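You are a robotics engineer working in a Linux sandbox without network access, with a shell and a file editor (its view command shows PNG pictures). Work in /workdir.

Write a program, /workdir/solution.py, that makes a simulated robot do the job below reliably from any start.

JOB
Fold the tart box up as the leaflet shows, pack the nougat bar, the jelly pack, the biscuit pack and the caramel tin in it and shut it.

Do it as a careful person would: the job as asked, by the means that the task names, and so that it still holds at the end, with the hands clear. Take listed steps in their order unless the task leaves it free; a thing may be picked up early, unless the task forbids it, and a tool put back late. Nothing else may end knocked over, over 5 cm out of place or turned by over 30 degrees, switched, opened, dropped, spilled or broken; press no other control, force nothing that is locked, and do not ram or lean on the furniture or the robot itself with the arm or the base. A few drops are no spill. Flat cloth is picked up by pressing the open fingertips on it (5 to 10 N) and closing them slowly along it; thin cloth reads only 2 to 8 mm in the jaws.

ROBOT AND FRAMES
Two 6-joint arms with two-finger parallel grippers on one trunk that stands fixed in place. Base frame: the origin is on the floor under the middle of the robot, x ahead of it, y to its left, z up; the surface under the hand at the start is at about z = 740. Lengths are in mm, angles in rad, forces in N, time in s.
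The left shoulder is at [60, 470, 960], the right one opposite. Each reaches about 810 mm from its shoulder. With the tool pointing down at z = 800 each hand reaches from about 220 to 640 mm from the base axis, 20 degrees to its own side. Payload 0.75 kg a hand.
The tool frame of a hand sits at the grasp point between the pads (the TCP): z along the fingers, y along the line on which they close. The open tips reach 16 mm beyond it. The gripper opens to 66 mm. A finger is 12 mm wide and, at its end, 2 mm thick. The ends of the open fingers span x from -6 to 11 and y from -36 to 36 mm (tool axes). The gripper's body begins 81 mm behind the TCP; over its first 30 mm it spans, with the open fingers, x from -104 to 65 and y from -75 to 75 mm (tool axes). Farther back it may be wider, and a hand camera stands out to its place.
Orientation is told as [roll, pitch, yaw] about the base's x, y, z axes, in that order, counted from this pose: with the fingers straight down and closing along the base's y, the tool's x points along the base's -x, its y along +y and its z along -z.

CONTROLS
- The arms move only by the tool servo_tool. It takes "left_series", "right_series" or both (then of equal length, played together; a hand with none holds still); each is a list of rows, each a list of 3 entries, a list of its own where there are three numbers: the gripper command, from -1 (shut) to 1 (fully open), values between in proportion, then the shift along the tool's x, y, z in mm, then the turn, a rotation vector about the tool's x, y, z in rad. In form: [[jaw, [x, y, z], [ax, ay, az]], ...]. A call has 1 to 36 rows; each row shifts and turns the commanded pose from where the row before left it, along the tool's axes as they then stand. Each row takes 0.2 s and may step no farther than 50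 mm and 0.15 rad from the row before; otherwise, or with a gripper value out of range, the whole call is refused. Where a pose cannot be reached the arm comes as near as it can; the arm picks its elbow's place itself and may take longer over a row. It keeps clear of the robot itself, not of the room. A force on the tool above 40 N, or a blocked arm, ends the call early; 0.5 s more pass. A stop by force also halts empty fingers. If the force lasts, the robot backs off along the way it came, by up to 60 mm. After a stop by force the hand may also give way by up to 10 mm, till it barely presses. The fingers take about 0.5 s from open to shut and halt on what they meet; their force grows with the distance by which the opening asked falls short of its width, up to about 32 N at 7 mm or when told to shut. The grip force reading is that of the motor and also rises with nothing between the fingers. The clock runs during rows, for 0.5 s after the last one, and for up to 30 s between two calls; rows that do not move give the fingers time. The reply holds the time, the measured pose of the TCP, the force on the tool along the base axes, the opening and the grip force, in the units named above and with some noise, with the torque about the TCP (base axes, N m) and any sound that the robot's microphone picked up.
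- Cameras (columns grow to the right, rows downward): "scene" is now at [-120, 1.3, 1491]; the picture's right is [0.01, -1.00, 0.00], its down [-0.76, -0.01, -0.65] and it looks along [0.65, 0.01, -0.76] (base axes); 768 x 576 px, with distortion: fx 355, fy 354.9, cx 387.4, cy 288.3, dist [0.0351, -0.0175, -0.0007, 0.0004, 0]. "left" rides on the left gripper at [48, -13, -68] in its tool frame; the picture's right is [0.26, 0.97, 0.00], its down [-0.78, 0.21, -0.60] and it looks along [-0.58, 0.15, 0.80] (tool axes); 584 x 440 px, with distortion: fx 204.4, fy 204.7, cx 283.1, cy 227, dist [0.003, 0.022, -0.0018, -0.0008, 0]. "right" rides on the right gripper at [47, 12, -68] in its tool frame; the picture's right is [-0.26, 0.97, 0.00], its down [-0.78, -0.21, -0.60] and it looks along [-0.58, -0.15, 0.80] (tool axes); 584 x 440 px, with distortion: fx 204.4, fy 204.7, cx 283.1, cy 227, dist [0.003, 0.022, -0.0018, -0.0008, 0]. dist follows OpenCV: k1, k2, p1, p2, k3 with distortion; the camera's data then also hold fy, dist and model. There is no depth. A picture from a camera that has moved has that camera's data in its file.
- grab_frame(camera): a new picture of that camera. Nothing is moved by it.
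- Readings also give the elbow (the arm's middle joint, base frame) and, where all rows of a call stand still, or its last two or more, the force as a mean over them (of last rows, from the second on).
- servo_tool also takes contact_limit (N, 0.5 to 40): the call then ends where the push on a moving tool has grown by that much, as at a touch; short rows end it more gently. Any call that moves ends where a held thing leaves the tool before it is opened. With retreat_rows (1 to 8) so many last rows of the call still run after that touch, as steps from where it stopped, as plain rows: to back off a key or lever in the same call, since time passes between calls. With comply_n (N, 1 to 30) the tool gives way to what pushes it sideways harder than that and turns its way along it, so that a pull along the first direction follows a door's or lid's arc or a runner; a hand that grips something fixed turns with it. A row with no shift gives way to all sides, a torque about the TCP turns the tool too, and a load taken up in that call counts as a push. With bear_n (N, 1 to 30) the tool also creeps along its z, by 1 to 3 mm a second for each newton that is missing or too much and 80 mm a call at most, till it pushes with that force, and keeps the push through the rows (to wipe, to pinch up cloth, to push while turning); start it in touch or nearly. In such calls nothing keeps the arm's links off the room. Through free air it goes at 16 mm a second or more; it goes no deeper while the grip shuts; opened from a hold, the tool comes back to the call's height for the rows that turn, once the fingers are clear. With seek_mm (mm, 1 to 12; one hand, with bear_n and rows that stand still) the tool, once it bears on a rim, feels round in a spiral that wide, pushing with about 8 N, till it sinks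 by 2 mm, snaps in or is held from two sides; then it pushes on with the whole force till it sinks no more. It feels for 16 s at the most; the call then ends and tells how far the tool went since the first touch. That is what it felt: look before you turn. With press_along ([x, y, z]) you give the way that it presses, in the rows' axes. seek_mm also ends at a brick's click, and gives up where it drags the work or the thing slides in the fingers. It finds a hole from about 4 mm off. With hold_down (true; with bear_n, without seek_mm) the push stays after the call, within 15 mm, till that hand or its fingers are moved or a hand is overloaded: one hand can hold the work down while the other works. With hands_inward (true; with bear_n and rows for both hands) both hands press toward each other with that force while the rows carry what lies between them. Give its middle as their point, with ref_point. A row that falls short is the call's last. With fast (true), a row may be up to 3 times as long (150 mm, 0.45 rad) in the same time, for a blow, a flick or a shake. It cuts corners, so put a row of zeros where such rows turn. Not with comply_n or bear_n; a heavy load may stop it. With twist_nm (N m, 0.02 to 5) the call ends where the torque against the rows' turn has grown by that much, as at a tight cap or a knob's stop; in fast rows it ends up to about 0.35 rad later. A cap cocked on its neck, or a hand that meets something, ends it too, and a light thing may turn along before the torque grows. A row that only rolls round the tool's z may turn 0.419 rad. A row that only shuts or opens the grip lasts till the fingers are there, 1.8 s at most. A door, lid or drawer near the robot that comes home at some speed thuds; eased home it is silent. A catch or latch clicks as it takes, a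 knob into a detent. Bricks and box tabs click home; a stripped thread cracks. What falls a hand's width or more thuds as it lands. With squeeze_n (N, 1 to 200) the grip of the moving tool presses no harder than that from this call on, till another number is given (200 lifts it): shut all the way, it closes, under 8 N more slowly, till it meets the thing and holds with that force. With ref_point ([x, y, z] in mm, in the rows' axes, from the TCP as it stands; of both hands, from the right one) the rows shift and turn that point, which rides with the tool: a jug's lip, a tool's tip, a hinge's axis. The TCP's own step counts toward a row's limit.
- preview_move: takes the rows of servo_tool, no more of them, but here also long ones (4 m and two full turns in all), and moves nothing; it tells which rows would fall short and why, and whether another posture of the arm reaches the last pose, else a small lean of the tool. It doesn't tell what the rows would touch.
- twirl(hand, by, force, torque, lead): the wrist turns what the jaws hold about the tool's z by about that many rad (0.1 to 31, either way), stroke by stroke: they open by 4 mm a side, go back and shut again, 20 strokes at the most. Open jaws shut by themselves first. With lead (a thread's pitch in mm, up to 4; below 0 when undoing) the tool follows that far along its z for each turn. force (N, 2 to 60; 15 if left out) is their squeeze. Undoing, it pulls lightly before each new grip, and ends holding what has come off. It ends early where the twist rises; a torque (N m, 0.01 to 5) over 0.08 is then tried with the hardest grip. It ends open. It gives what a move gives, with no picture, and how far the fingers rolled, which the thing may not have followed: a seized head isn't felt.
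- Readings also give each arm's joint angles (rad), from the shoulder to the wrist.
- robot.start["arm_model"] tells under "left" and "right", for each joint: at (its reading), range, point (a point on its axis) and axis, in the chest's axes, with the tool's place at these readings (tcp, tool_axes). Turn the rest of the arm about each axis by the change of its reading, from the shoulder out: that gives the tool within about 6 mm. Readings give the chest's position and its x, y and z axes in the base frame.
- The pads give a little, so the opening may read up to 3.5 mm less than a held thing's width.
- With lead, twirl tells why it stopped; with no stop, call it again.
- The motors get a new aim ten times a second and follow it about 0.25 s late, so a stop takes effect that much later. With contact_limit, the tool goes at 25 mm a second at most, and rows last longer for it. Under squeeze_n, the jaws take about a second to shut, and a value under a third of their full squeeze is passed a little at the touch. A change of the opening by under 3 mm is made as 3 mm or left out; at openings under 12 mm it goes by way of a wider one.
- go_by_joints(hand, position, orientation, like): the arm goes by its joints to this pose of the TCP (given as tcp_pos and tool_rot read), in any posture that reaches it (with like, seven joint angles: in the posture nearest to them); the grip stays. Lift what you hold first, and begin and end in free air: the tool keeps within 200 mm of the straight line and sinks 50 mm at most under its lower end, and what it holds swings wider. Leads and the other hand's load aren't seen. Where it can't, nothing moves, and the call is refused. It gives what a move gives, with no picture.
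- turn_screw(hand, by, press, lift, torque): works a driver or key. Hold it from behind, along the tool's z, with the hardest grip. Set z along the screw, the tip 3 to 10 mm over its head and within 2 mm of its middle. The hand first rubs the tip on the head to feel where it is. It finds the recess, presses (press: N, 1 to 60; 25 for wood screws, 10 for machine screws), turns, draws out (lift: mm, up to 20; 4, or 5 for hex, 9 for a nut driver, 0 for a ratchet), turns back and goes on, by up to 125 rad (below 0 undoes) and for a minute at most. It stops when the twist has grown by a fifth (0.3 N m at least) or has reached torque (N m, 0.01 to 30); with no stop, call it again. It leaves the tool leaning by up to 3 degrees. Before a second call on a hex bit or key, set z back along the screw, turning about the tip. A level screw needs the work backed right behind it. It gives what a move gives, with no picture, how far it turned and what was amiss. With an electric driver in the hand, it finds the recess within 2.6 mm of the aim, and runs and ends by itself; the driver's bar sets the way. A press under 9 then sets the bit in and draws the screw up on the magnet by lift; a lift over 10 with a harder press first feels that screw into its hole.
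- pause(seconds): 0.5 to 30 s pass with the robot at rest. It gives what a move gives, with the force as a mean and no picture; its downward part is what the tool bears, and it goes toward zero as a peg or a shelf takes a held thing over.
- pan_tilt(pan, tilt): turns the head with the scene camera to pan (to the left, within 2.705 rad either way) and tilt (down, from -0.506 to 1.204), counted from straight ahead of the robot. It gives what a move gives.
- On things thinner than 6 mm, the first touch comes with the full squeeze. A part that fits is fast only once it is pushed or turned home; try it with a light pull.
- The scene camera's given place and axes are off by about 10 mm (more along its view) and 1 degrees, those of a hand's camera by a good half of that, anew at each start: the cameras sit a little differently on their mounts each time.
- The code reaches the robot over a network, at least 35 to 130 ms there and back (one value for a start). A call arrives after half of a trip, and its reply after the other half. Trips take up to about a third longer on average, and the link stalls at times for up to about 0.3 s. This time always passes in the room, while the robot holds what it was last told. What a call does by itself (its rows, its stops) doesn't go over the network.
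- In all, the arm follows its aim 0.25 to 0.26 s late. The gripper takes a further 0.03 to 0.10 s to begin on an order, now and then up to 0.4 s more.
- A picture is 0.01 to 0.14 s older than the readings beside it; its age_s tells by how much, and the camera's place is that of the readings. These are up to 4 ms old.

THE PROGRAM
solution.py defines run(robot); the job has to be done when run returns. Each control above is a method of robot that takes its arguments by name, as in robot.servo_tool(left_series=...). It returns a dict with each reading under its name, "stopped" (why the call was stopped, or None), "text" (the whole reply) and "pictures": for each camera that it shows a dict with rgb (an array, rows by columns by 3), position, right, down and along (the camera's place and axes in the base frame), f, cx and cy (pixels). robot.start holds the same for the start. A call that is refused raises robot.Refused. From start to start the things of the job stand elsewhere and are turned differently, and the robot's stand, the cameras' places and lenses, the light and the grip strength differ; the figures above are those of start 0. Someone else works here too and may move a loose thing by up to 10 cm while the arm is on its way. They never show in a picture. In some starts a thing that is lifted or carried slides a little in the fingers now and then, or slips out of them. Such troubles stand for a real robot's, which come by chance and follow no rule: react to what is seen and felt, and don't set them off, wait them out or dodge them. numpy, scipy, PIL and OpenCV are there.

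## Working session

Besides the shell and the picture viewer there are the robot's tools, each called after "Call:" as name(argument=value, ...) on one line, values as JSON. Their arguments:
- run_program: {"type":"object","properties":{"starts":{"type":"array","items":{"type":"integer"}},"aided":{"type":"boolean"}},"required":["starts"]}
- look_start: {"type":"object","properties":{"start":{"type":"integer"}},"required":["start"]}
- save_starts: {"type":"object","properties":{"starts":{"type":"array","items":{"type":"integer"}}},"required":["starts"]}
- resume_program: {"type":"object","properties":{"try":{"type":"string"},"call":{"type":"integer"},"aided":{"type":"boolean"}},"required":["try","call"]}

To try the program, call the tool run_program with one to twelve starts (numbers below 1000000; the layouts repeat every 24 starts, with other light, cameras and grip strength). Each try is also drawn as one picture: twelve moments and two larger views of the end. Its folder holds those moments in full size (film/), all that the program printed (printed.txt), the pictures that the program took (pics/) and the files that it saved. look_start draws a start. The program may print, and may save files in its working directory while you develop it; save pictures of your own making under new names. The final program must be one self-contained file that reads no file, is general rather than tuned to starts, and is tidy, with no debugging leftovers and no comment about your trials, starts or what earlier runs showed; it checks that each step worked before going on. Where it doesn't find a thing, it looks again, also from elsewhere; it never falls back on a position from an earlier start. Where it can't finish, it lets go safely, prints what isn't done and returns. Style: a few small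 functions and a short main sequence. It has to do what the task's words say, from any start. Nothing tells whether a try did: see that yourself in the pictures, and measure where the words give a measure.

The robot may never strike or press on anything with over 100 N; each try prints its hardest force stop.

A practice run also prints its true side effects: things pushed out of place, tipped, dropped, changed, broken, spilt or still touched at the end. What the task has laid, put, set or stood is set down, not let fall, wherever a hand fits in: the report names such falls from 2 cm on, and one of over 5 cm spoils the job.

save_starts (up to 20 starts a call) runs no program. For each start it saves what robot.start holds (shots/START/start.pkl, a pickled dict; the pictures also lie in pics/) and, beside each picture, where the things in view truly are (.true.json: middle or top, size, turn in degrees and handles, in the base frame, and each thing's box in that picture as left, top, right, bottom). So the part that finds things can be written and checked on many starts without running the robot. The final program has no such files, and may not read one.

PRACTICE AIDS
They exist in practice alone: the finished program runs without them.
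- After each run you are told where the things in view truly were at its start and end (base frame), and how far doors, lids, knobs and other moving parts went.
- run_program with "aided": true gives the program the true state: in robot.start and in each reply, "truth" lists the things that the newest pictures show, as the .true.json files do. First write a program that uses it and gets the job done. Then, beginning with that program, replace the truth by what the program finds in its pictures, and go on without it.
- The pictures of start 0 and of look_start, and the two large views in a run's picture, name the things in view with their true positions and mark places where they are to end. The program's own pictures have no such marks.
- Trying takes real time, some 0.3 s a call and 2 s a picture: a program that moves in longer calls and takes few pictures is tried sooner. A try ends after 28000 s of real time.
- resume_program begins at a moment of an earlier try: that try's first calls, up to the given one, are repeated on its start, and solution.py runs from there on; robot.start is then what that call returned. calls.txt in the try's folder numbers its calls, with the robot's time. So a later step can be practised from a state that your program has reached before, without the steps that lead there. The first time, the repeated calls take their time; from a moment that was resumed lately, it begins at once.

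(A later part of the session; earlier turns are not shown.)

```bash
cd /workdir; cat dev/src/g_moves.py
```

```text
# ---------------------------------------------------------------- moves on the box

def attempt(rig, what, action, *arguments):
    """Whether an action went through; after a mishap the working hand backs out."""
    try:
        action(*arguments)
    except Failed as trouble:
        print(f'While trying to {what}: {trouble}.')
        rig.back_out()
        return False
    return True


def persist(rig, what, done, step, review, tries=3):
    """Repeats a step until the review after it shows it done; both step and done are told how often it was tried."""
    for tried in range(tries):
        if done(tried):
            return
        if rig.anchor and not holds(*rig.anchor[:3]):
            hold(*rig.anchor)
        attempt(rig, what, step, tried)
        if not attempt(rig, what, review):
            review()
    if not done(tries):
        raise Failed(f'{tries} tries to {what} were not enough')


def measure(box, arm, *panels):
    """Measures where the box lies now and how far these panels are folded, from the head and from a hand."""
    survey(box, [arm.rig.view(arm.rig.head), arm.rig.view(arm)], panels)


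def look(box, arm, *panels, across=0):
    """Takes the hand to where it sees the last of these panels well, and measures."""
    end, y = np.sign(box.way(0, 1)[1]) * arm.side, PANELS[('base', *panels)[-1]][1][1]
    p = box.at(across, end * max(105, end * y + 20), 115)
    arm.travel(p, arm.pointer(p, 10, box.way(0, end)), 66)
    measure(box, arm, *panels)


def holds(box, arm, spot):
    return arm.pinning and arm.force[2] > 8 and np.linalg.norm(arm.pose[0] - box.at(*spot)) < 15


def hold(box, arm, spot, lean, force):
    """Pins the box to the table with the fingertips, leaning to the arm's own end, while the other hand keeps clear."""
    arm.rig.anchor = box, arm, spot, lean, force
    for other in arm.rig.arms:
        if other is not arm:
            other.park()
    for part in (1, .8, .6):
        look(box, arm)
        p = box.at(*spot)
        arm.travel(p, arm.pointer(p, lean, box.way(0, 1) * np.sign(box.way(0, 1)[1]) * arm.side), 4, 100)
        with contextlib.suppress(Failed):
            arm.go((p + UP * 9,), (p + UP * 3,), (p,), (None, None, None, -UP * force * part), step=22)
            while np.linalg.norm(arm.force) > 31 and arm.load[2] < -10:
                arm.go((None, None, None, arm.load[:3] + UP * 4), ())
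            arm.pinning = True
            return
    raise Failed('could not hold the box down')


class Section:
    """An upright plane across a crease: u counts outward from the crease, z up from the table."""

    def __init__(self, box, arm, crease, out):
        self.origin, self.out = box.at(*crease), box.way(*out)
        along = np.cross(UP, self.out)
        self.housing = along * np.sign(along @ (self.origin - arm.shoulder))
        self.pitch, self.bias = 0, np.zeros(3)

    def within_reach(self, arm):
        """Leans the tool along the crease as far as the arm's reach asks."""
        while self.pitch < 25:
            p, R, _, _ = self.way(0, 22, 30, -3, 0)
            if np.linalg.norm(p - R[:, 2] * WRIST - arm.shoulder) < 588:
                break
            self.pitch += 1
        return self

    def way(self, finger, u, z, tilt, width, press=0, push=0, short=0):
        """The waypoint that has the inner finger (-1), the outer one (1) or their middle (0) at (u, z), pointing
        outward by tilt; it presses down and pushes inward, and the jaws are told to shut by 'short' more."""
        across = self.out * cos(tilt) + UP * sin(tilt)
        along = (self.out * sin(tilt) - UP * cos(tilt)) * cos(self.pitch) + self.housing * sin(self.pitch)
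        to_finger, force = across * width / 2 * finger, self.bias - UP * press - self.out * push
        return (self.origin + self.out * u + UP * (z + 5 * sin(self.pitch)) - to_finger,
                attitude(along, across, self.housing), max(0, width - short), np.r_[force, np.cross(to_finger, force)])

    def roll(self, inset, tilt, *rest, **more):
        """The waypoint that has the inner finger standing on the card, this far inside the crease."""
        return self.way(-1, -inset, THICKNESS + 2 * max(0, sin(tilt)), tilt, *rest, **more)

    def inset(self, arm):
        p, R = arm.pose
        return (self.origin - p) @ self.out + abs(R[:, 1] @ self.out) * arm.width / 2


def rim(length, angle):
    """Where a raised panel's lower rim lies, from the crease on the card's face."""
    return vec(length * cos(angle) + 1.5 * sin(angle), length * sin(angle) - 1.5 * cos(angle) - 1.5)


def span(length, inset, tilt, bite):
    """The jaws' width as they tilt about the inner finger with the panel's rim on the outer one."""
    places = rim(length, np.arange(0, 170, .2)).T + vec(inset, 0)
    lifted = places @ vec(-sin(tilt), cos(tilt)) >= bite
    return places[lifted.argmax()] @ vec(cos(tilt), sin(tilt)) if lifted.any() else 20


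# The stages of a stroke: tilt, squeeze, inward push and downward press.
FLAT_STROKE = ((22, 10, 3, 22), (36, 9, 4, 15))
RAISED_STROKE = ((20, 9, 5, 14), (45, 6, 4, 12))


def stroke(arm, section, length, angle, tried):
    """Levers a panel up: the inner finger stands inside the crease, and the outer one lifts the rim.
    Each further try on a flat panel starts at another tilt and pushes inward more."""
    radial, flat = unit((section.origin - arm.shoulder) * LEVEL), angle < 8
    stages, more = (FLAT_STROKE, min(2 * tried, 6)) if flat else (RAISED_STROKE, 0)
    inset, tilt, press = min(62 - rim(length, angle)[0], 22), (-3, -3.7, -2.3)[tried % 3 * flat], stages[0][3]
    p, R, _, _ = section.roll(inset, tilt, 66)
    arm.travel(p, R, 66, 70)
    arm.go((p + UP * 9,), (p + UP * 3,), (p,), section.roll(inset, tilt, 66, press * .6), step=22)
    width, bite = vec((cos(tilt), sin(tilt)), (-sin(tilt), cos(tilt))) @ (rim(length, angle) + (inset, 0))
    arm.go(section.roll(inset, tilt, width - 1, press, 3, 8), (), squeeze_n=8)
    section.bias = (radial * 7 - UP * 8) * np.clip(3 * radial @ section.out, 0, 1)
    for next_tilt, squeeze, push, press in stages:
        slack, standing = arm.width - span(length, inset, tilt, bite), section.inset(arm)
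        tilts = np.linspace(tilt, next_tilt, round((next_tilt - tilt) / 2.5) + 1)[1:]
        if flat and tilt < 0:                    # an outer finger that sticks on the table gets time to slide to the rim
            tilts = np.r_[tilt + vec(.5, 1, 1.3, 1.6), tilts]
        arm.go(*[section.roll(standing, t, span(length, inset, t, bite) + slack, press, push + more, 11) for t in tilts],
               angle=4, step=5, squeeze_n=squeeze)
        tilt = next_tilt
        if flat and arm.grip < 1:
            break
    section.bias = np.zeros(3)
    if angle > 27:
        standing, widths = section.inset(arm), np.linspace(arm.width, 2, int(arm.width / 4) + 2)[1:]
        arm.go(*[section.roll(min(standing, max(3, (w - 2) / cos(tilt))), tilt, w, 8, short=4) for w in widths], (),
               squeeze_n=25)
    standing, width = section.inset(arm), arm.width
    parts = np.linspace(0, 1, int(max((66 - width) / 4.5, tilt / 5)) + 2)
    arm.go(*[section.roll(standing + 3 * k, tilt * (1 - k), width + (66 - width) * k, 5) for k in parts],
           (section.roll(standing + 3, 0, 66)[0] + UP * 70, None, None, NO_LOAD), squeeze_n=200)


def crease_of(box, arm, panel):
    """The section across a panel's crease, and how far the panel reaches out from it."""
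    _, crease, out, corners = PANELS[panel]
    return Section(box, arm, crease, out).within_reach(arm), max(np.subtract(corners, crease) @ out)


def lever_up(box, arm, panel, angle):
    """Strokes a flat panel up until it stays at this angle or more."""
    persist(arm.rig, f'raise the {panel}', lambda tried: box[panel] >= angle,
            lambda tried: stroke(arm, *crease_of(box, arm, panel), box[panel], tried),
            lambda: look(box, arm, panel, across=max(125 * PANELS[panel][2][0], -70)), 9)


def set_crease(box, arm, panel, angle):
    """Presses a raised panel over, each time a little farther, until it stands upright by itself."""
    persist(arm.rig, f'crease the {panel}', lambda tried: box[panel] > 87 - 2 * tried,
            lambda tried: press_over(box, arm, panel, angle + 4 * tried),
            lambda: look(box, arm, *family(panel), across=70 * PANELS[panel][2][0]))


def press_over(box, arm, panel, angle):
    """Bends a raised panel far inward and keeps it at that angle for a while, so that it springs back less."""
    section, length = crease_of(box, arm, panel)

    def along(a):
        return section.out * cos(a) + UP * sin(a)

    def spot(a):
        radius = length - np.interp(a, (90, 135), (9, 17))
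        return section.origin + section.housing * 15 + UP * 2 + along(a) * radius - along(a + 90) * 4.7

    start, push, shift = min(55, box[panel] - 18), 4, 0
    outside = spot(start) + section.out * 12
    arm.travel(outside, arm.pointer(outside, 36, -section.housing), 0)
    arm.go((outside,), *[(spot(a),) for a in np.linspace(start, angle - 8, 9)], step=10)
    for _ in range(10):
        arm.go((spot(angle) + along(angle) * shift, None, None, along(angle + 90) * push), ())
        miss = spot(angle) - arm.pose[0]
        if miss @ along(angle + 90) < 1:
            break
        push, shift = min(push + min(miss @ along(angle + 90), 4), 24), np.clip(shift + .4 * miss @ along(angle), -10, 10)
    arm.rig.wait(9)
    arm.go((spot(angle - 10), None, None, NO_LOAD), *[(spot(a),) for a in np.linspace(angle - 20, 60, 6)], step=15)
    arm.rise()


def swing_ear(box, arm, x, y, start, end):
    """Sweeps an ear far inward and holds it there for a while; x and y tell the corner. The outer finger's pad
    pushes low down, as a push higher up would tip the side over and dig the ear into the card."""
    def way(a, z=13):
        p = box.at(x * (68 - 47 * sin(a) + 4 * cos(a)), y * (88.2 + 47 * cos(a) + 4 * sin(a)), z)
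        return p, arm.pointer(p, 40, box.way(0, y))

    arm.travel(*way(start), 40)
    arm.go(way(start, 50), way(start))
    arm.go(*[way(a) for a in np.linspace(start, end, 16)[1:]], step=12)
    arm.rig.wait(8)
    arm.go(*[way(a) for a in (135, 120, 100, 80, 60)], way(50, 93))


def nudge_side(box, arm, x, start, end):
    """Pushes a raised side by its rim, with the fingertips going from one distance from the middle to another."""
    p = box.at(x * start, -45, 38)
    arm.travel(p, arm.pointer(p, 30, box.way(0, -1)), 0)
    arm.go((p,), (box.at(x * end, -45, 38),), (), (p,), step=10)
    arm.rise()


def raise_front(box, arm):
    """Slides a fingertip under the lifted inner wall and swings the whole front up, so that it stays half raised."""
    def under(a, r):
        return Section(box, arm, (0, -91.6), (0, -1)).way(1, r * cos(a), 1.8 + r * sin(a), -45, 30)

    p, R, _, _ = under(0, 120)
    arm.travel(p, R, 30)
    arm.go((p + UP * 10,), (p,), under(0, 103), under(5, 100), step=15)
    arm.go(*[under(a, 96) for a in (*range(12, 85, 8), *range(76, 40, -8))], under(42, 135), step=12)


def roll_front(box, arm):
    """Pushes the half raised front upright and rolls the inner wall over the ears, while the outer finger backs it.
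    Then the jaws pinch the two walls together and push down, which draws the tabs into their slots."""
    way = Section(box, arm, (0, -91.6), (0, -1)).way

    def follow(finger, *stages, step):
        arm.go(*[way(finger, *stage) for stage in stages], step=step, angle=4)

    if box['wall top'] + box['inner wall'] < 70:
        arm.travel(*way(-1, 125, 30, -36, 0)[:3])
        follow(-1, (125, 30, -36, 0), (78, 55, -36, 0), (48, 78, -36, 20), (12, 90, -36, 45), (-22, 90, -36, 55), step=12)
    else:                                        # it has sprung back half open
        arm.travel(*way(1, 70, 25, -45, 66)[:3], 110)
        follow(1, (70, 25, -45, 66), (30, 33, -45, 66), (12, 36, -45, 66), step=10)
    follow(-1, (-36, 80, -36, 52, 2, 2), (-42, 60, -36, 54, 4, 1), (-39, 43, -30, 47, 4), (-32, 31, -15, 35, 3, -3),
           (-23, 22, -4, 25, 1, -4), (-14, 18, 0, 16, -2, -4), step=5)
    for tried in range(4):
        if tried:                                # the tabs drag on the base: grip lower, and twist so as to lift them
            follow(0, (-13, 22, 4, 29), (-13, 10, 4, 29, 8), (-13, 10, 4, 29),
                   (-10, 10, 4, 0, 0, -4), (-9, 11, 4, 0, 0, -4), step=5)
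        arm.go(way(0, -5, 14, -4, 0, -4, -4), (), (), way(0, -5, 14, 0, 0, -4, -4), (), angle=2)
        if not 9.5 < arm.width < 28:
            break
    if not 5 < arm.width < 14:
        raise Failed('the inner wall does not lie against the front wall')
    z = arm.pose[0][2] - TABLE
    arm.go(way(0, -4, z, 0, 0), (), way(0, -4, z - 3, 0, 0, 22), (), (), squeeze_n=14)
    arm.go(way(0, -4, z, 0, 0, 4), (), way(0, -3, z, 0, 30), (), (), way(0, -3, 90, 0, 30), squeeze_n=200)


def press_tabs(box, arm, force):
    """Presses on the rolled wall's inner edge, so that its tabs click into the base."""
    way = Section(box, arm, (0, -91.6), (0, -1)).way
    arm.travel(*way(0, -6.5, 75, 0, 0)[:3], 75)
    arm.go(way(0, -6.5, 60, 0, 0), way(0, -6.5, 55, 0, 0))
    for part in (.3, .65, 1):
        arm.go(way(0, -6.5, 54, 0, 0, force * part), (), ())
    arm.rise()


def lift_lid(box, arm):
    """Lifts the lid by its flap until the back wall's crease gives, so that a finger fits under it."""
    way, flap = Section(box, arm, (0, 91.6), (0, 1)).way, box['flap'] + 3

    def grip(a, width, give=0, up=24):
        slope = a + flap - give
        return way(0, 223.2 * cos(a) + up * cos(slope), 1.5 + 223.2 * sin(a) + up * sin(slope), slope - 90, width)

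    arm.travel(*grip(0, 30, up=70)[:3])
    arm.go(grip(0, 30, up=70), grip(0, 30), grip(0, 0), (), ())
    arm.go(*[grip(a, 0, a / 2) for a in np.linspace(0, 50, 8)[1:]], step=12)
    arm.rig.wait(4)
    arm.go(*[grip(a, 0, a / 2 * (a - 13) / 37) for a in np.linspace(50, 13, 5)[1:]], step=12)
    arm.go(grip(13, 50), (), (), grip(13, 50, up=80))


def lower_lid(box, arm):
    """Sweeps the back wall up and the lid over until it is ajar, then keeps both there with the open jaws."""
    way = Section(box, arm, (0, 91.6), (0, 1)).way

    def on_lid(a, r, width=0, tilt=-38):
        off, force = 1.5 if width else 3.5, 300 / r
        return way(-1, off * cos(a) - r * sin(a), 52.4 + r * cos(a) + off * sin(a), tilt, width,
                   force * sin(a), force * cos(a))

    arm.travel(*way(-1, 250, 14, -38, 0)[:3], 110)
    arm.go(way(-1, 250, 14, -38, 0), way(-1, 205, 14, -38, 0))
    arm.go(*[way(-1, 205 * cos(a) + 3 * sin(a), 1.5 + 205 * sin(a), -38, 0) for a in range(10, 91, 10)])
    arm.go(on_lid(6, 150), on_lid(14, 145), *[on_lid(a, 150 - a * .7) for a in range(22, 63, 8)], step=15)
    arm.go(on_lid(61, 90, 0, -22), on_lid(61, 75, 66, -20), on_lid(61, 48, 66, -20), on_lid(62, 48, 66), step=8)
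    arm.go(on_lid(62, 48, 60), ())
    arm.pinning = True


def leave_wall(box, arm):
    """Withdraws from the front wall, from under the flap."""
    arm.pinning, arm.rig.anchor = False, None
    arm.go((None, None, None, NO_LOAD), (box.at(0, -103, 66),), (box.at(0, -133, 86),), (box.at(0, -133, 190), None, 66))


def tuck_flap(box, arm):
    """Takes the lid's front corner in the open jaws, folds the flap in behind the front wall and pushes the lid down."""
    way = Section(box, arm, (0, 93), (0, -1)).way

    def jaws(ajar, back, tilt, width, press=0):
        r = 173.2 - back
        return way(-1, r * cos(ajar) - 1.5 * sin(ajar), 52.3 + r * sin(ajar) + 1.5 * cos(ajar), ajar + tilt, width, press)

    arm.go((box.at(0, -133, 190),))
    arm.go(jaws(45, 10, -55, 66), jaws(39, 15, -50, 66), jaws(33, 20, -45, 66), jaws(26, 20, -40, 66), step=12)
    arm.go(jaws(25, 28, -40, 52), jaws(24, 35, -37, 36.5), (), step=5)
    for back in (43, 49, 55):                    # a flap that lands on the wall holds the hand up
        arm.go(jaws(23, back, -37, 36.5), (), *[jaws(ajar, back, -37, 36.5) for ajar in (18, 14, 11)], step=6)
        if arm.pose[0][2] < arm.goal[0][2] + 5:
            break
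    arm.go(jaws(10, back, -25, 48), jaws(10, 35, -18, 66), step=6)
    arm.go(jaws(4, 35, -15, 66, 3), jaws(1, 35, -15, 66, 4), jaws(.5, 35, -15, 66, 6), step=6)
    arm.rig.wait(8)
    arm.go(jaws(1, 35, -15, 66), (arm.goal[0] + box.way(0, -10, 60),), step=10)


def press_lid(box, arm):
    """Keeps the lid down for a while, so that its creases settle and it stays flush."""
    p = box.at(0, -60, 56)
    arm.travel(p, arm.pointer(p, 20, box.way(0, -1)), 30)
    arm.go((p + UP * 20,), (p,), (None, None, None, -UP * 6), step=10)
    arm.rig.wait(30)
    arm.rise(120)


def leave_lid(box, arm):
    p = arm.goal[0]
    arm.go((p + box.way(0, 10, 5), None, 66, NO_LOAD), (p + box.way(0, 50, 70),))
    arm.pinning = False
```

```bash
cd /workdir; cat dev/src/h_pack.py; cat dev/hook.py; cat dev/ed.py
```

```text
# ---------------------------------------------------------------- making room, and packing

def work_place(box):
    """Where both arms reach every crease: square to the robot, a little towards the front wall's side."""
    lid_side = np.sign(box.way(0, 1)[1])
    return Box((418, -85 * lid_side, box.pose[2] + (90 * lid_side - box.pose[2] + 180) % 360 - 180))


def drag_blank(box, front, back, place):
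    """Slides the blank to its place under both hands, which go a little farther as it lags behind them.
    The hand with the shorter way presses less, so that the blank can turn under it."""
    def ways(arm, poses, z):
        return [(p, arm.pointer(p, 15, vec(0, arm.side, 0))) for p in (Box(pose).at(0, spots[arm], z) for pose in poses)]

    rig, spots = front.rig, {front: -110, back: 130}
    poses = box.pose + np.outer(np.linspace(0, 1.15, 8)[1:], place.pose - box.pose)
    distances = {arm: np.linalg.norm(place.at(0, y) - box.at(0, y)) for arm, y in spots.items()}
    loads = {arm: -UP * 17 * distance / max(distances.values()) for arm, distance in distances.items()}
    for arm in spots:
        arm.travel(*ways(arm, [box.pose], 0)[0], 12, 70)
    rig.play({arm: arm.line(ways(arm, [box.pose], 15) + ways(arm, [box.pose], 5) + [(None, None, None, loads[arm])], 12)
              for arm in spots})
    rig.play({arm: arm.line(ways(arm, poses, 5), 40) for arm in spots})
    rig.play({arm: arm.line([(None, None, None, NO_LOAD)] + ways(arm, poses[-1:], 90)) for arm in spots})


def track_blank(rig, box):
    """Finds the flat blank anew with the hands out of the way."""
    rig.park()
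    view = rig.view(rig.head)
    found = find_blank(view)
    if not found:
        raise Failed('the blank is out of sight')
    box.pose[:] = found.pose
    for reach in (5, 3, 2):
        adjust([box.outline_term(view, reach)], [(box.pose, box.pose.copy(), vec(10, 10, 3))], .7)


def in_the_way(p, boxes):
    """Whether a thing at p would hinder the work on a box that lies at any of these places."""
    return any(abs(x) < 200 and -290 < y < 425 for x, y, _ in (box.local(p) for box in boxes))


def handy(arm, p, margin=0):
    return 300 - margin < p[0] < 525 + margin and 260 - margin < np.linalg.norm((p - arm.shoulder) * LEVEL) < 570 + margin


def nearer_arm(rig, p):
    return min(rig.arms, key=lambda arm: np.linalg.norm(p - arm.shoulder))


def free_spot(view, arm, thing, others, boxes):
    """The nearest clear piece of table that is handy and out of the way, by a path that passes the other things."""
    def cost(spot):
        path = np.linspace(thing.at(0), spot, 20)
        near = [np.linalg.norm(path - other.at(0), axis=1) for other in others]
        bare = is_table(view.colours(view.project(spot + vec(*[(45 * cos(a), 45 * sin(a), 0) for a in range(0, 360, 30)]))))
        return (np.linalg.norm(spot - thing.at(0)) + 100 * (1 - bare.mean()) * (np.linalg.norm(spot - thing.at(0)) > 90)
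                + sum(10 * max(0, 80 - gaps.min()) + 10 * max(0, 110 - gaps[-1]) for gaps in near)
                + 100 * sum(abs(x) < 165 and -230 < y < 385 for x, y, _ in boxes[0].local(path))
                + 1000 * in_the_way(spot, boxes))
    return min((vec(x, arm.side * y, TABLE) for x in range(370, 491, 30) for y in range(380, 521, 35)), key=cost)


def slide(arm, thing, spot):
    """Slides a thing over the table under two fingertips."""
    def way(p, z):
        lean = np.clip((np.linalg.norm((p - arm.shoulder) * LEVEL) - 400) / 8, 0, 35)
        return p + UP * (z + 5 * sin(lean)), arm.pointer(p, lean)

    start = thing.at(0)
    arm.travel(*way(start, 18), 16, 70)
    arm.go(way(start, 30), step=20)
    untouched = arm.force[2]
    for height in (24, 21, 18):
        arm.go(way(start, height))
        if arm.force[2] > untouched + 8:
            break
    arm.go((None, None, None, -UP * 4), *map(way, np.linspace(start, spot, 6), np.linspace(height, 18, 6)), step=20)
    arm.go((None, None, None, NO_LOAD), way(spot, 90))


def locate(rig, thing):
    """Looks for a thing from the head, and else from each hand over its side of the table. Returns the picture."""
    view = rig.view(rig.head)
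    if thing.find(view):
        return view
    for x, y in ((400, 60), (400, 300), (500, 450)):
        for arm in rig.arms:
            p = vec(x, arm.side * y, TABLE + 190)
            arm.travel(p, arm.pointer(p), 66)
            view = rig.view(arm)
            arm.park()
            if thing.find(view, p[:2], (170, 170)):
                return view
    raise Failed(f'the {thing.name} was not found')


def make_room(rig, things, boxes):
    """Brings every thing within easy reach and out of the blank's way."""
    def misplaced():
        return [thing for thing in things
                if in_the_way(thing.at(0), boxes) or not handy(nearer_arm(rig, thing.at(0)), thing.at(0))]

    def step(tried):
        thing = misplaced()[0]
        arm = nearer_arm(rig, thing.at(0))
        slide(arm, thing, free_spot(rig.view(rig.head), arm, thing, [t for t in things if t is not thing], boxes))

    def review():
        rig.park()
        for thing in things:
            locate(rig, thing)

    review()
    persist(rig, 'make room', lambda tried: not misplaced(), step, review, 12)


def above(arm, thing, height, lean):
    """The waypoint over a thing from which the jaws close across its width; near the shoulder it cannot lean."""
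    p, radial = thing.at(height), (thing.at(0) - arm.shoulder) * LEVEL
    along = unit(radial) if thing.length == thing.width else vec(cos(thing.pose[2]), sin(thing.pose[2]), 0)
    return p, arm.pointer(p, np.clip((np.linalg.norm(radial) - 320) / 7, 0, lean), -along * np.sign(along @ radial))


def pick(arm, thing, lean):
    """Takes a thing gently by its sides, after a close look that shows it still where it was."""
    for _ in range(4):
        expected = thing.at(0)
        arm.travel(*above(arm, thing, 95, lean), 66)
        if not thing.find(arm.rig.view(arm), expected[:2], (110, 110)):
            raise Failed(f'the {thing.name} is gone')
        if np.linalg.norm(thing.at(0) - expected) < 20:
            break
    arm.go(*[above(arm, thing, height, lean) for height in (50, 25, 6)], step=15)
    arm.go((None, None, min(66, thing.width + 14)), ())
    for _ in range(6):
        before = arm.width
        arm.go((None, None, 0), (), (), (), squeeze_n=4)
        if arm.width > before - .5:
            break
    check_grip(arm, thing)


def check_grip(arm, thing):
    if not -7 < arm.width - thing.width < 5:
        raise Failed(f'the {thing.name} is not in the fingers')


def carry_in(box, arm, thing):
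    """Picks a thing up, carries it over the walls, sets it down in its slot and lets go."""
    p = box.at(thing.slot[0], 2 + thing.slot[1] * np.sign(box.way(0, 1)[1]), THICKNESS + 5)
    away = box.way(0, 1) * np.sign(box.way(0, 1)[1]) * arm.side
    lean = next(a for a in range(40) if a == 39 or np.linalg.norm((p - arm.shoulder) * LEVEL + away * WRIST * sin(a)) < 575)
    pick(arm, thing, lean)
    arm.carrying = True
    arm.travel(p, attitude(-away * sin(lean) - UP * cos(lean), np.cross(UP, away), -away), 0, 72)
    check_grip(arm, thing)
    arm.go((p + UP * 20,), (p,), step=12)
    check_grip(arm, thing)
    arm.carrying = False
    arm.go((None, None, arm.width + 9), (), (), (p + UP * 90,), step=15, squeeze_n=200)
    arm.go((None, None, 66))
    thing.packed = thing.find(arm.rig.view(arm), p[:2], (15, 15)) and np.linalg.norm((thing.at(0) - p) * LEVEL) < 20


def pack(rig, box, thing, things):
    """Only a thing that was set down in its slot counts as packed, not one that fell there."""
    def step(tried):
        if abs(box.local(thing.at(0))[:2]).max() > 85 and not handy(nearer_arm(rig, thing.at(0)), thing.at(0), 25):
            make_room(rig, [other for other in things if not other.packed], [box])
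        carry_in(box, nearer_arm(rig, thing.at(0)), thing)

    def review():
        rig.park()
        survey(box, [rig.view(rig.head)])
        if not thing.packed:
            locate(rig, thing)

    locate(rig, thing)
    persist(rig, f'pack the {thing.name}', lambda tried: thing.packed, step, review, 6)


"""Development only: truth, logging and resume points around main.py."""
import sys,pickle,glob,os,time,traceback; sys.path.insert(0,'/workdir/dev')
import main
from main import *
np.set_printoptions(precision=1,suppress=True,linewidth=220)
MID={'':(0,0),'back wall':(0,117.3),'front wall':(0,-117.3),'inner wall':(0,-174.6),'lid':(0,229.2),'lid flap':(0,336.7),'wall top':(0,-146.2),'left back ear':(-112,116.7),'right back ear':(112,116.7),'left front ear':(-112.1,-117.5),'right front ear':(112.1,-117.5),'left lid wing':(-101.9,232.7),'right lid wing':(101.9,232.7),'left side':(-112.2,0),'right side':(112.2,0)}
class G: T={}; fresh={}; n=0; t=0; out=None; views=[]
def log(*a):
    if G.out is None: G.out=open('log.txt','w',buffering=1)
    print(f'[{G.n} {G.t:.0f}s]',*a,file=G.out)
def true_pose(T=None,fresh=None):
    T=T or G.T; fresh=fresh or G.fresh; b=T['tart box']; a=[];w=[]
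    for k,m in MID.items():
        t=fresh.get(('tart box '+k).strip())
        if t and (not k or t['centre'][2]<743 and all(abs(T.get('tart box '+j,{}).get('now',0))<3 for j in MID if j and (j==k or (j[-4:]=='side' and k.endswith('ear') and j[0]==k[0])))): a.append(m); w.append(t['centre'][:2])
    a=np.array(a,float);w=np.array(w)
    if len(a)<3: return vec(*b['centre'][:2],b['yaw']+90)
    a0=a-a.mean(0); b0=w-w.mean(0); yaw=np.degrees(np.arctan2((a0[:,0]*b0[:,1]-a0[:,1]*b0[:,0]).sum(),(a0*b0).sum()))
    return vec(*(w.mean(0)-np.array([[cos(yaw),-sin(yaw)],[sin(yaw),cos(yaw)]])@a.mean(0)),yaw+90)
def tname(box,name):
    near,far=('left','right') if box.way(0,1)[1]>0 else ('right','left')
    return 'tart box '+name.replace('near',near).replace('far',far).replace('wing','lid wing').replace('flap','lid flap')
def true_angles(box,T=None): return np.array([(T or G.T).get(tname(box,n),{}).get('now',0.) for n in NAMES])
def off(box): d=box.pose-true_pose(); d[2]=(d[2]+180)%360-180; return d
def state(box):
    b=G.T.get('tart box'); sh=lambda k:''.join(w[0] for w in k.split()).replace('fw','fw' if 'wall' in k else 'fW') if ' ' in k else k
    if not b: return ''
    return f"box {b['centre'][0]:.0f},{b['centre'][1]:.0f},{b['centre'][2]:.0f} {b['yaw']:.0f} t{b['tilt']} "+' '.join(f"{sh(n)}{'=' if tname(box,n) in G.fresh else '~'}{a:.0f}" for n,a in zip(NAMES,true_angles(box)) if abs(a)>.9)
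_call=Rig.call
def call(s,control,**a):
    G.n+=1; r=_call(s,control,**a); G.t=r.get('time_s',G.t); G.reply=r
    if 'truth' in r: G.fresh={t['name']:t for t in r['truth']}; G.T.update(G.fresh)
    ex=[l[:170] for l in r.get('text','').split('\n') if not l.startswith(('time_s','left_','right_','chest','head pan','stops so far')) and 'joints allow' not in l and l and 'left_tcp_pos' in r and 'picture' not in l]
    if ex: log('  !!',ex)
    return r
Rig.call=call
def save(tag,rig,*things):
    robot,rig.robot=rig.robot,None
    pickle.dump((rig,things,G.T,G.n),open(tag+'.pkl','wb')); rig.robot=robot; log('SAVED',tag)
def load(robot,tag,*runs):
    """Finds the saved state that belongs to this resumed start."""
    for run in runs:
        for f in glob.glob(f'/workdir/runs/{run}*/{tag}.pkl'):
            rig,things,T,n=pickle.load(open(f,'rb'))
            if all(np.linalg.norm(a.reading[0]-robot.start[a.name+'_tcp_pos'])<1.5 for a in rig.arms):
                rig.robot=robot; G.T,G.n=T,n; G.fresh=dict(T); return (rig,*things)
    rig.robot=robot; G.T,G.n=T,n; G.fresh=dict(T); log('state differs')
    for a in rig.arms: a.read(robot.start); a.restart(True)
    return (rig,*things)
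def pack_view(v):
    return dict(jpg=cv2.imencode('.png',np.clip(v.rgb+.5,0,255).astype(np.uint8))[1],name=v.owner.name,position=v.position,axes=v.axes,focal=v.focal,centre=v.centre,dist=None,gains=v.owner.gains.copy())
def to_mine(p):
    """A true pose in the program's own frame."""
    t0,m0=G.T['_gauge']; d=m0[2]-t0[2]; return vec(*(m0[:2]+np.array([[cos(d),-sin(d)],[sin(d),cos(d)]])@(p[:2]-t0[:2])),p[2]+d)
def wrap(name,before=None,after=None):
    f=getattr(main,name)
    def g(*a,**k):
        if before: before(*a,**k)
        r=f(*a,**k)
        if after: after(r,*a,**k)
        return r
    setattr(main,name,g)
def _cal(ok,rig,box,*a):
    if 'tart box' in G.T:
        t=true_pose(); t[2]=box.pose[2]-off(box)[2]; G.T['_gauge']=t,box.pose.copy()
    log('fit',ok,len(G.misses),'%.2f'%np.median(abs(G.misses)),'off',off(box) if 'tart box' in G.T else '',*[np.r_[np.degrees(a.errors[:6]),a.errors[6:9]].round() for a in rig.arms])
wrap('calibrate',after=_cal)
wrap('adjust',after=lambda r,*a:setattr(G,'misses',r))
wrap('match_shape',after=lambda r,*a:setattr(G,'score',r[0]))
wrap('track_blank',after=lambda r,rig,box:log('blank',box.pose))
wrap('slide',before=lambda arm,t,spot:log('slide',t.name,t.pose,spot[:2]))
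wrap('check_grip',before=lambda arm,t:log('grip',t.name,arm.width,arm.grip))
_find=Thing.find
def find(s,view,*a):
    ok=_find(s,view,*a); t=G.T.get(s.name)
    if view.owner.name!='scene' or not ok: log('find',s.name,view.owner.name,'%.2f'%G.score,s.pose if ok else None,'true',(to_mine(vec(*t['centre'][:2],t['yaw'])),t['centre'][2],t.get('tilt')) if t else '')
    return ok
Thing.find=find
_view=Rig.view
def view(s,o):
    v=_view(s,o); v.fresh=dict(G.fresh); return v
Rig.view=view
def find_rig(views): return G.job.rig
def truth_survey(box,views,panels=()):
    rig=G.job.rig; fresh={}
    for v in views: fresh.update(v.fresh)
    G.fresh=fresh; before=box.pose.copy(),box.angles.copy()
    p=to_mine(true_pose()); p[2]=box.pose[2]+(p[2]-box.pose[2]+180)%360-180
    if G.T['tart box']['tilt']<4: box.pose[:]=p
    box.angles[:]=true_angles(box)
    record(box,views,panels,before,p,box.angles.copy()); log(state(box))
def record(box,views,panels,before,pose,angles):
    rig=G.job.rig; robot,rig.robot=rig.robot,None; st=pickle.dumps((rig,G.job,G.T)); rig.robot=robot
    pickle.dump(dict(state=st,views=[pack_view(v) for v in views],panels=panels,before=before,pose=pose,angles=angles,tilt=G.T.get('tart box',{}).get('tilt'),fresh=[tname(box,n) in G.fresh for n in NAMES]),open(f'look{G.n:03d}.pkl','wb'))
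_stroke=main.stroke
def stroke(arm,S,length,angle,more):
    G.trace=[]
    try: _stroke(arm,S,length,angle,more)
    finally: log(f'stroke {angle:.0f} p{S.pitch}',' '.join(G.trace[1:-1])); G.trace=None
main.stroke=stroke; G.trace=None
_go=Arm.go
def go(s,*a,**k):
    _go(s,*a,**k)
    if G.trace is not None: G.trace.append(f'w{s.width:.0f}/g{s.grip:.0f}')
Arm.go=go
def _print(*a): log('PRINT',*a)
main.print=_print
def steps(job,first=0,last=99):
    G.job=job
    try:
        for k,step in list(enumerate(main.STEPS))[first:last+1]:
            log('==',step.__name__)
            if not any(attempt(job.rig,step.__name__,step,job) for _ in range(2)): raise Failed('gave up')
            save(f'after{k}',job.rig,job)
    except Exception as e:
        log('FAILED',repr(e),[f'{f.name}:{f.lineno}' for f in traceback.extract_tb(e.__traceback__)][1:]); print('FAILED',k,repr(e))
def _gs(s): return {k:v for k,v in s.__dict__.items() if k!='tint'}
def _ss(s,d): s.__dict__.update(d); s.tint={t.name:t.tint for t in things_to_pack()}[s.name]
Thing.__getstate__=_gs; Thing.__setstate__=_ss
def traced(fn,box,names,pics=('scene',),split=True):
    """Runs fn with each waypoint as a call of its own, and logs the angles and the tracking error."""
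    def go(s,*ways,**k):
        for part in ([(w,) for w in ways] if split else [ways]):
            _go(s,*part,**k); fresh={}; F=(vec(*G.reply[s.name+'_wrist_force'])@box.axes).round()
            for o in pics: s.rig.call('grab_frame',camera=s.name if o=='own' else o); fresh.update(G.fresh)
            a=true_angles(box); G.steps=getattr(G,'steps',0)+1
            if G.steps>getattr(G,'limit',999): raise Failed('limit')
            log(box.local(s.goal[0]).round(),'e',(box.local(s.pose[0])-box.local(s.goal[0])).round(),'w%.0f g%.0f'%(s.width,s.grip),'F',F,
                ' '.join(f"{a[NAMES.index(n)]:.0f}"+'~'*(tname(box,n) not in fresh) for n in names),'b',box.local(vec(*G.T['tart box']['centre']))[:2].round())
    old=Arm.go; Arm.go=go
    try: fn()
    finally: Arm.go=old
def load_look(robot,run,n):
    """Resumes at a look: the state saved with it."""
    d=pickle.load(open(glob.glob(f'/workdir/runs/{run}*/look{n:03d}.pkl')[0],'rb'))
    rig,job,T=pickle.loads(d['state']); rig.robot=robot; G.T,G.n,G.job=T,n,job; G.fresh=dict(T)
    assert all(np.linalg.norm(a.reading[0]-robot.start[a.name+'_tcp_pos'])<1.5 for a in rig.arms),'wrong moment'
    return rig,job
wrap('hold',after=lambda r,box,arm,*a:log('pin',arm.load[2],np.round(arm.force),np.round(arm.pose[0]-arm.goal[0])))
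_fc=Arm.find_command
def fc(s):
    _fc(s); s.after=3
Arm.find_command=fc
_tr=Arm.travel
def trv(s,*a):
    _tr(s,*a)
    if getattr(s,'after',0): s.after-=1; log('  e',s.name,np.round(s.pose[0]-s.goal[0]))
Arm.travel=trv
def trace(name,names,**k):
    f=getattr(main,name); setattr(main,name,lambda box,arm: traced(lambda:f(box,arm),box,names,**{'split':False,**k}))

def stroke_traced(box,arm,panel,fn=None,pics=True):
    S,L=crease_of(box,arm,panel); old=Arm.go
    def go(s,*ways,**k):
        _go(s,*ways,**k); p,R=s.pose; y=R[:,1]*np.sign(R[:,1]@S.out); f=lambda q:'%.1f,%.1f'%((q-S.origin)@S.out,q[2]-TABLE)
        F=vec(*s.force); t=''
        if pics: s.rig.call('grab_frame',camera=s.name); t='%.1f'%true_angles(box)[NAMES.index(panel)]
        log('in',f(p-y*s.width/2),'out',f(p+y*s.width/2),'along %.1f'%((p-S.origin)@S.housing),'tilt %.1f'%np.degrees(np.arcsin(y[2])),'g%.0f'%s.grip,'F',np.round([F@S.out,F@S.housing,F[2]]),t)
    Arm.go=go
    try: (fn or _stroke)(arm,S,L,box[panel],0)
    finally: Arm.go=old

_po=main.press_over
def po(box,arm,panel,angle):
    g=Arm.go; tr=[]
    def go(s,*a,**k):
        g(s,*a,**k); tr.append('%.0f/%s'%(np.linalg.norm(s.load[:3]),','.join('%.0f'%v for v in box.local(s.pose[0])[::2])))
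    Arm.go=go
    try: _po(box,arm,panel,angle)
    finally: Arm.go=g; log('press',panel,angle,len(tr),' '.join(tr[-4:-2]))
main.press_over=po
Arm.carrying=False

_survey=main.survey
SHORT={n:''.join(w[0] for w in n.replace('wing','Wing').split()) for n in NAMES}
def logged_survey(box,views,panels=()):
    before=box.pose.copy(),box.angles.copy(); _survey(box,views,panels)
    if '_gauge' not in G.T:
        record(box,views,panels,before,box.pose.copy(),box.angles.copy())
        return log('see',box.pose.round(),' '.join(f"{SHORT[n]}{box[n]:.0f}" for n in panels))
    fresh={}
    for v in views: fresh.update(v.fresh)
    G.fresh=fresh; p=to_mine(true_pose()); p[2]=box.pose[2]+(p[2]-box.pose[2]+180)%360-180; A=true_angles(box)
    record(box,views,panels,before,p,A); e=box.pose-p
    log('see',*box.pose.round().astype(int),'E %.0f %.0f %.1f'%tuple(e) if abs(e[:2]).max()>1.9 or abs(e[2])>.9 else '','tilt%d'%G.T['tart box']['tilt'] if G.T['tart box']['tilt'] else '',
        ' '.join(f"{SHORT[n]}{box[n]:.0f}"+(f"({'' if tname(box,n) in fresh else '~'}{a:.0f})" if abs(a-box[n])>2.5 else '') for n,a in zip(NAMES,A) if n in panels or abs(a-box[n])>9 and tname(box,n) in fresh and n not in('tabs',)))
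main.survey=logged_survey
_wait=Rig.wait
def wait(s,t):
    _wait(s,t)
    if t==8 and getattr(G,'tucking',0): log('tuck z',G.job.box.local(G.job.front.pose[0]).round(),G.job.box.local(G.job.front.goal[0]).round())
Rig.wait=wait
wrap('tuck_flap',before=lambda *a:setattr(G,'tucking',1))
def sub(f,a,b):
    f='/workdir/dev/src/'+f.replace('.py','')+'.py'; s=open(f).read(); assert s.count(a)==1,(f,a,s.count(a)); open(f,'w').write(s.replace(a,b))
def cut(f,a,b,new):
    f='/workdir/dev/src/'+f.replace('.py','')+'.py'; s=open(f).read(); i=s.index(a); j=s.index(b,i+1) if b else len(s); open(f,'w').write(s[:i]+new+s[j:])
```

```bash
cd /workdir; cat dev/src/a_base.py dev/src/b_arm.py
```

```text
"""Folds a tart box from its flat blank, packs four things in it and shuts it.

Lengths are in mm, forces in N and angles in degrees; joint angles are in rad.
The box's own axes are X (across it, away from the robot), Y (from the front wall towards the lid) and Z (up).
"""
import contextlib
import copy
import itertools
import re

import cv2
import numpy as np
from scipy.ndimage import map_coordinates
from scipy.spatial.transform import Rotation

TABLE = 740.
UP = np.array([0., 0., 1.])
LEVEL = np.array([1., 1., 0.])
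NO_LOAD = np.zeros(6)


class Failed(Exception):
    """A move or a step did not work."""


def vec(*numbers):
    return np.array(numbers, float)


def unit(v):
    return v / np.linalg.norm(v, axis=-1, keepdims=True)


def cos(degrees):
    return np.cos(np.radians(degrees))


def sin(degrees):
    return np.sin(np.radians(degrees))


def spin(rotation_vector):
    return Rotation.from_rotvec(rotation_vector).as_matrix()


def turn_between(old, new):
    """Rotation vector, along the old axes, that turns them into the new ones."""
    return Rotation.from_matrix(old.T @ new).as_rotvec()


def attitude(along, across, housing):
    """Tool axes: fingers along one way, closing across another, the camera's housing towards the third."""
    z = unit(along)
    y = unit(across - z * (across @ z))
    x = np.cross(y, z)
    return np.column_stack([x, y, z] if x @ housing < 0 else [-x, -y, z])


# ---------------------------------------------------------------- the robot

TIP = vec(3.9, 0, 15.5)                          # between the fingertips, in the tool frame
WRIST = 215.                                     # from the fingertips back to the wrist's centre
MOVING = [0, 1, 3, 4, 5, 6]                      # the joints that an arm really has
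STIFFNESS = vec(150, 265, 230, 40, 110, 40)      # N m per rad
DOWNWARD = np.diag([-1., 1., -1.])


class Arm:
    """A soft arm. Poses are those of the fingertips; a waypoint is (position, axes, opening, load)."""

    def __init__(self, rig, name, start):
        model, chest = start['arm_model'][name], vec(*start['chest position'])
        self.rig, self.name = rig, name
        self.model_joints = np.array(model['at'])[MOVING]
        self.model_pose = vec(*model['tcp']) + chest, Rotation.from_matrix(np.array(model['tool_axes']).T).as_matrix()
        self.pivots, self.axes = np.array(model['point'])[MOVING] + chest, unit(np.array(model['axis'])[MOVING])
        self.limits = np.array(model['range'])[MOVING].T + [[.02], [-.02]]
        self.shoulder = self.pivots[1]
        self.side = np.sign(self.shoulder[1])
        self.errors = np.zeros(12)               # of the joint readings, then of the camera's place and axes
        self.gains = np.ones(3)                  # of the camera's colours
        self.heading = np.zeros(6)               # the way each joint moved last
        self.read(start)
        self.restart(unsure=False)
        self.opening, self.carrying = self.width, False
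        (p, R), camera = self.reading, View(start['pictures'][name], self)
        self.mount = (camera.position - p) @ R, R.T @ camera.axes

    def chain(self, joints):
        """The TCP's position and axes, its Jacobian and the joints' pivots."""
        R, shift, pivots, axes = np.eye(3), np.zeros(3), [], []
        for axis, pivot, turn in zip(self.axes, self.pivots, spin(self.axes * (joints - self.model_joints)[:, None])):
            pivots.append(R @ pivot + shift)
            axes.append(R @ axis)
            shift, R = shift + R @ (pivot - turn @ pivot), R @ turn
        p, pivots, axes = R @ self.model_pose[0] + shift, np.array(pivots), np.array(axes)
        return p, R @ self.model_pose[1], np.vstack([np.cross(axes, p - pivots).T, axes.T]), pivots

    def read(self, reply):
        """Takes over a reply's readings; the tool's pose refines the coarser joint angles."""
        self.reading = (vec(*reply[self.name + '_tcp_pos']),
                        Rotation.from_euler('xyz', reply[self.name + '_tool_rot']).as_matrix() @ DOWNWARD)
        self.width, self.grip, self.force = (reply[self.name + k] for k in ('_grip_width', '_grasp_force', '_wrist_force'))
        joints, weight = np.array(reply[self.name + '_joint angles'])[MOVING], np.repeat([10., 2500.], 3)
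        p, R, J, _ = self.chain(joints)
        J, miss = J * weight[:, None], np.r_[self.reading[0] - p, R @ turn_between(R, self.reading[1])] * weight
        self.joints = joints + np.linalg.solve(J.T @ J + np.eye(6) * 2000 ** 2, J.T @ miss)

    def restart(self, unsure):
        self.command, self.aim, self.load, self.unsure = self.reading, self.joints.copy(), NO_LOAD, unsure
        self.pinning = False

    def take_up_again(self, reading):
        """A stop of the other arm makes this one slack as well, with its command set to where it was read."""
        self.command, load, self.load = reading, self.load, NO_LOAD
        if not self.unsure:
            self.go((None, None, None, load))

    def tips(self, joints):
        p, R, _, _ = self.chain(joints + self.errors[:6])
        return p + R @ TIP, R

    @property
    def pose(self):
        return self.tips(self.joints)

    @property
    def goal(self):
        return self.tips(self.aim)

    def camera(self, view=None):
        """The hand camera's true place and axes, for a view or else in the tool frame."""
        p, R = self.chain(view.joints + self.errors[:6])[:2] if view else (np.zeros(3), np.eye(3))
        return p + R @ (self.mount[0] + self.errors[6:9]), R @ spin(self.errors[9:]) @ self.mount[1]

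    def solve(self, p, R, joints):
        """Joint readings for a pose, searched from the given ones; None where it is out of reach."""
        weight = np.repeat([1., 200.], 3)
        for _ in range(80):
            now, axes, J, _ = self.chain(joints + self.errors[:6])
            J, miss = J * weight[:, None], np.r_[p - R @ TIP - now, axes @ turn_between(axes, R)] * weight
            if abs(miss).max() < .02:
                break
            step = np.linalg.solve(J.T @ J + 4 * np.eye(6), J.T @ miss)
            joints = np.clip(joints + step * min(1, .3 / abs(step).max()), *self.limits)
        return joints if np.linalg.norm(miss) < 2 else None

    def posture(self, p, R):
        """Joint readings for a pose with the elbow up and the wrist bent downward."""
        x, y, _ = p - R[:, 2] * WRIST - self.shoulder
        for roll in (0, -2.2, 2.2):
            joints = self.solve(p, R, vec(-np.arctan2(y, x), .5, 1.3, 0, 1.1, roll))
            if joints is not None:
                return joints
        raise Failed(f'the {self.name} hand cannot reach {np.round(p)}')

    def lead(self, joints, load):
        """How far the command has to lie beyond these joint angles, for friction, sag and the load on the tips."""
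        p, R, J, pivots = self.chain(joints)

        def lever(joint, point):
            return -np.cross(J[3:, joint], point - pivots[joint])[2] / 500

        upper = vec(lever(1, pivots[2]), lever(1, pivots[4]), lever(1, p))
        lower = vec(lever(2, pivots[4]), lever(2, p))
        sag = vec(-.6, upper @ (6.2, 23.4, 2.2) - 16.6, lower @ (-33.4, 6.3) + 11.5,
                  23 * lever(3, p) + 1.6, 8 * lever(4, p) + 3, -2)
        friction = vec(2.7, 10.5 + 4.4 * upper.sum(), np.clip(15 - 6.7 * lower.sum(), 5, 10), 3.3, 3.9, 3.4)
        wrench = np.r_[load[:3], load[3:] + np.cross(R @ TIP, load[:3])]
        return (friction * self.heading - sag + J.T @ wrench / STIFFNESS) / 1000

    def line(self, waypoints, step=30, angle=6):
        """A path of (joints, opening, load) along straight lines; what a waypoint leaves out stays as it is."""
        (p, R), joints, opening, load, path = self.goal, self.aim, self.opening, self.load, []
        for waypoint in waypoints:
            P, Q, opening, new_load = [old if new is None else new
                                       for old, new in zip((p, R, opening, load), (*waypoint, None, None, None, None))]
            new_load, turn = np.r_[new_load, np.zeros(6 - len(new_load))], turn_between(R, Q)
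            sizes = np.linalg.norm([(P - p) / step, np.degrees(turn) / angle, (new_load - load)[:3] / 5], axis=1)
            for part in np.linspace(0, 1, int(max(sizes) - 1e-3) + 2)[1:]:
                joints = self.solve(p + (P - p) * part, R @ spin(turn * part), joints)
                if joints is None:
                    raise Failed(f'the {self.name} hand cannot reach {np.round(P)}')
                path.append((joints, opening, load + (new_load - load) * part))
            p, R, load = P, Q, new_load
        return path

    def swing(self, p, R, opening):
        """A path by the joints through free air, whose height changes evenly."""
        end, path = self.posture(p, R), []
        count = int(max(abs(end - self.aim) / vec(.07, .07, .08, .12, .12, .13))) + 2
        for joints, height in zip(np.linspace(self.aim, end, count)[1:], np.linspace(self.goal[0][2], p[2], count)[1:]):
            now, axes = self.tips(joints)
            level = self.solve(vec(*now[:2], height), axes, joints)
            path.append((joints if level is None or abs(level - joints).max() > .4 else level, opening, NO_LOAD))
        return path

    def rows(self, path):
        """The rows for servo_tool, each with the number of the path's step that it belongs to."""
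        (p, R), resting, rows = self.command, self.joints, []
        for number, (joints, opening, load) in enumerate(path):
            moves = abs(joints - resting) > .002
            self.heading = np.where(moves, np.sign(joints - resting), self.heading)
            resting = np.where(moves, joints, resting)
            P, Q, _, _ = self.chain(joints + self.lead(joints, load))
            turn, jaw = turn_between(R, Q), float(np.clip(opening / 33 - 1, -1, 1))
            count = int(max(np.linalg.norm(P - p) / 49, np.linalg.norm(turn) / .148)) + 1
            for _ in range(count):
                rows.append((number, [jaw, ((P - p) @ R / count).tolist(), (turn / count).tolist()]))
                R = R @ spin(turn / count)
            p, R, self.aim, self.opening, self.load = P, Q, joints, opening, load
        self.command = p, R
        return rows

    def go(self, *waypoints, step=30, angle=6, **options):
        self.rig.play({self: self.line(waypoints, step, angle)}, **options)

    def rise(self, height=90):
        p, self.pinning = self.goal[0], False
        if p[2] < TABLE + height - 5:
            self.go((None, None, None, NO_LOAD), (vec(*p[:2], TABLE + height),))

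    def back_out(self):
        """Sets down what it carries, lets go, and withdraws along the fingers or else upward."""
        if self.carrying and self.width > 15:
            with contextlib.suppress(Failed):
                self.go((vec(*self.goal[0][:2], TABLE + 8), None, 0), contact_limit=10)
        (p, R), self.carrying = self.goal, False
        if p[2] < TABLE + 85:
            self.go((None, None, min(66, self.width + 12), NO_LOAD), (), squeeze_n=200)
            if self.solve(p - R[:, 2] * 45, R, self.aim) is not None:
                self.go((p - R[:, 2] * 45,), step=15)
            self.rise()

    def find_command(self):
        """After a stop the commanded pose is only roughly known; rocking every joint to and fro shows it."""
        rocked = np.clip(self.aim + .05 * np.sign(self.chain(self.aim)[2][2] + 1e-6), *self.limits)
        for weight, joints in ((1, rocked), (.5, self.aim)):
            self.rig.play({self: [(joints, self.opening, NO_LOAD)] * 3})
            (p, R), (P, Q) = self.command, self.chain(self.joints + self.lead(self.joints, NO_LOAD))[:2]
            self.command = p + (P - p) * weight, R @ spin(turn_between(R, Q) * weight)
        self.unsure = False

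    def travel(self, p, R, opening, height=90):
        """Rises, then swings to a pose above p; after a stop it tries once more, higher up."""
        def hop(height):
            self.rise(height)
            if self.unsure:
                self.find_command()
            self.rig.play({self: self.swing(vec(*p[:2], max(p[2], TABLE + height)), R, opening)})

        try:
            hop(height)
        except Failed:
            hop(height + 30)

    def pointer(self, p, lean=0, away=None):
        """Axes for poking at p: the wrist leans 'away' or to the shoulder, at least as far as the reach asks."""
        home = (self.shoulder - p) * LEVEL
        away = unit(home) if away is None else away
        while np.linalg.norm(home - away * WRIST * sin(lean)) > 555 and (lean < 47 or away @ unit(home) < .999):
            lean, away = (lean + 1, away) if lean < 47 else (lean, unit(away + unit(home) * .04))
        return attitude(-away * sin(lean) - UP * cos(lean), np.cross(UP, away), UP - away)

    def park(self):
        p = vec(290, self.side * 520, 930)
        if np.linalg.norm(self.goal[0] - p) > 15:
            self.travel(p, self.pointer(p), 66)


class Head:
    """The scene camera, with the errors of its given place and axes."""
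    name, joints = 'scene', None

    def __init__(self):
        self.errors, self.gains = np.zeros(6), np.ones(3)

    def camera(self, view):
        return view.given[0] + self.errors[:3], spin(self.errors[3:]) @ view.given[1]


class Rig:
    """The robot's two arms and its head."""

    def __init__(self, robot):
        self.robot, self.head, self.clicks = robot, Head(), 0
        self.anchor = None                       # the hand that is to hold the box down, with its place and force
        self.arms = Arm(self, 'left', robot.start), Arm(self, 'right', robot.start)

    def call(self, control, **arguments):
        try:
            reply = getattr(self.robot, control)(**arguments)
        except self.robot.Refused as refusal:
            raise Failed(f'{control} was refused: {refusal}')
        if 'left_tcp_pos' in reply:
            for arm in self.arms:
                arm.read(reply)
        self.clicks += sum(line.count('click') for line in reply['text'].splitlines() if 'heard' in line)
        return reply

    def play(self, paths, **options):
        """Runs a path for one arm or for both."""
        rows = {arm: arm.rows(path) for arm, path in paths.items()}
        length = max(map(len, rows.values()))
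        for series in rows.values():
            number, (jaw, _, _) = series[-1]
            series += [(number, [jaw, [0, 0, 0], [0, 0, 0]])] * (length - len(series))
        for first in range(0, length, 36):
            resting = {arm: arm.reading for arm in self.arms if arm not in rows}
            reply = self.call('servo_tool', **options, **{
                arm.name + '_series': [row for _, row in series[first:first + 36]] for arm, series in rows.items()})
            if reply['stopped'] or 'out of reach' in reply['text']:
                for arm in self.arms:
                    if arm in rows or f'({arm.name} hand)' in reply['text']:
                        arm.restart(unsure=True)
                for arm, reading in resting.items():
                    if reply['stopped']:
                        arm.take_up_again(reading)
                if 'left the tool' not in reply['text']:
                    raise Failed(reply['stopped'] or 'a pose was out of reach')
                reached = first + int(re.search(r'in row (\d+)', reply['text'])[1]) - 1
                return self.play({arm: paths[arm][rows[arm][reached][0]:] for arm in rows}, **options)

    def back_out(self):
        """Withdraws the working hands; where one cannot, the holding hand makes way first."""
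        try:
            for arm in self.arms:
                if not arm.pinning:
                    arm.back_out()
        except Failed:
            for arm in sorted(self.arms, key=lambda arm: not arm.pinning):
                with contextlib.suppress(Failed):
                    arm.back_out()

    def park(self):
        """Takes both hands out of the head's sight of the table."""
        self.anchor = None
        for arm in sorted(self.arms, key=lambda arm: arm.pinning):
            arm.park()

    def wait(self, seconds):
        self.call('pause', seconds=seconds)

    def view(self, owner):
        """A new picture from the head or from a hand."""
        return View(self.call('grab_frame', camera=owner.name)['pictures'][owner.name], owner).placed()
```

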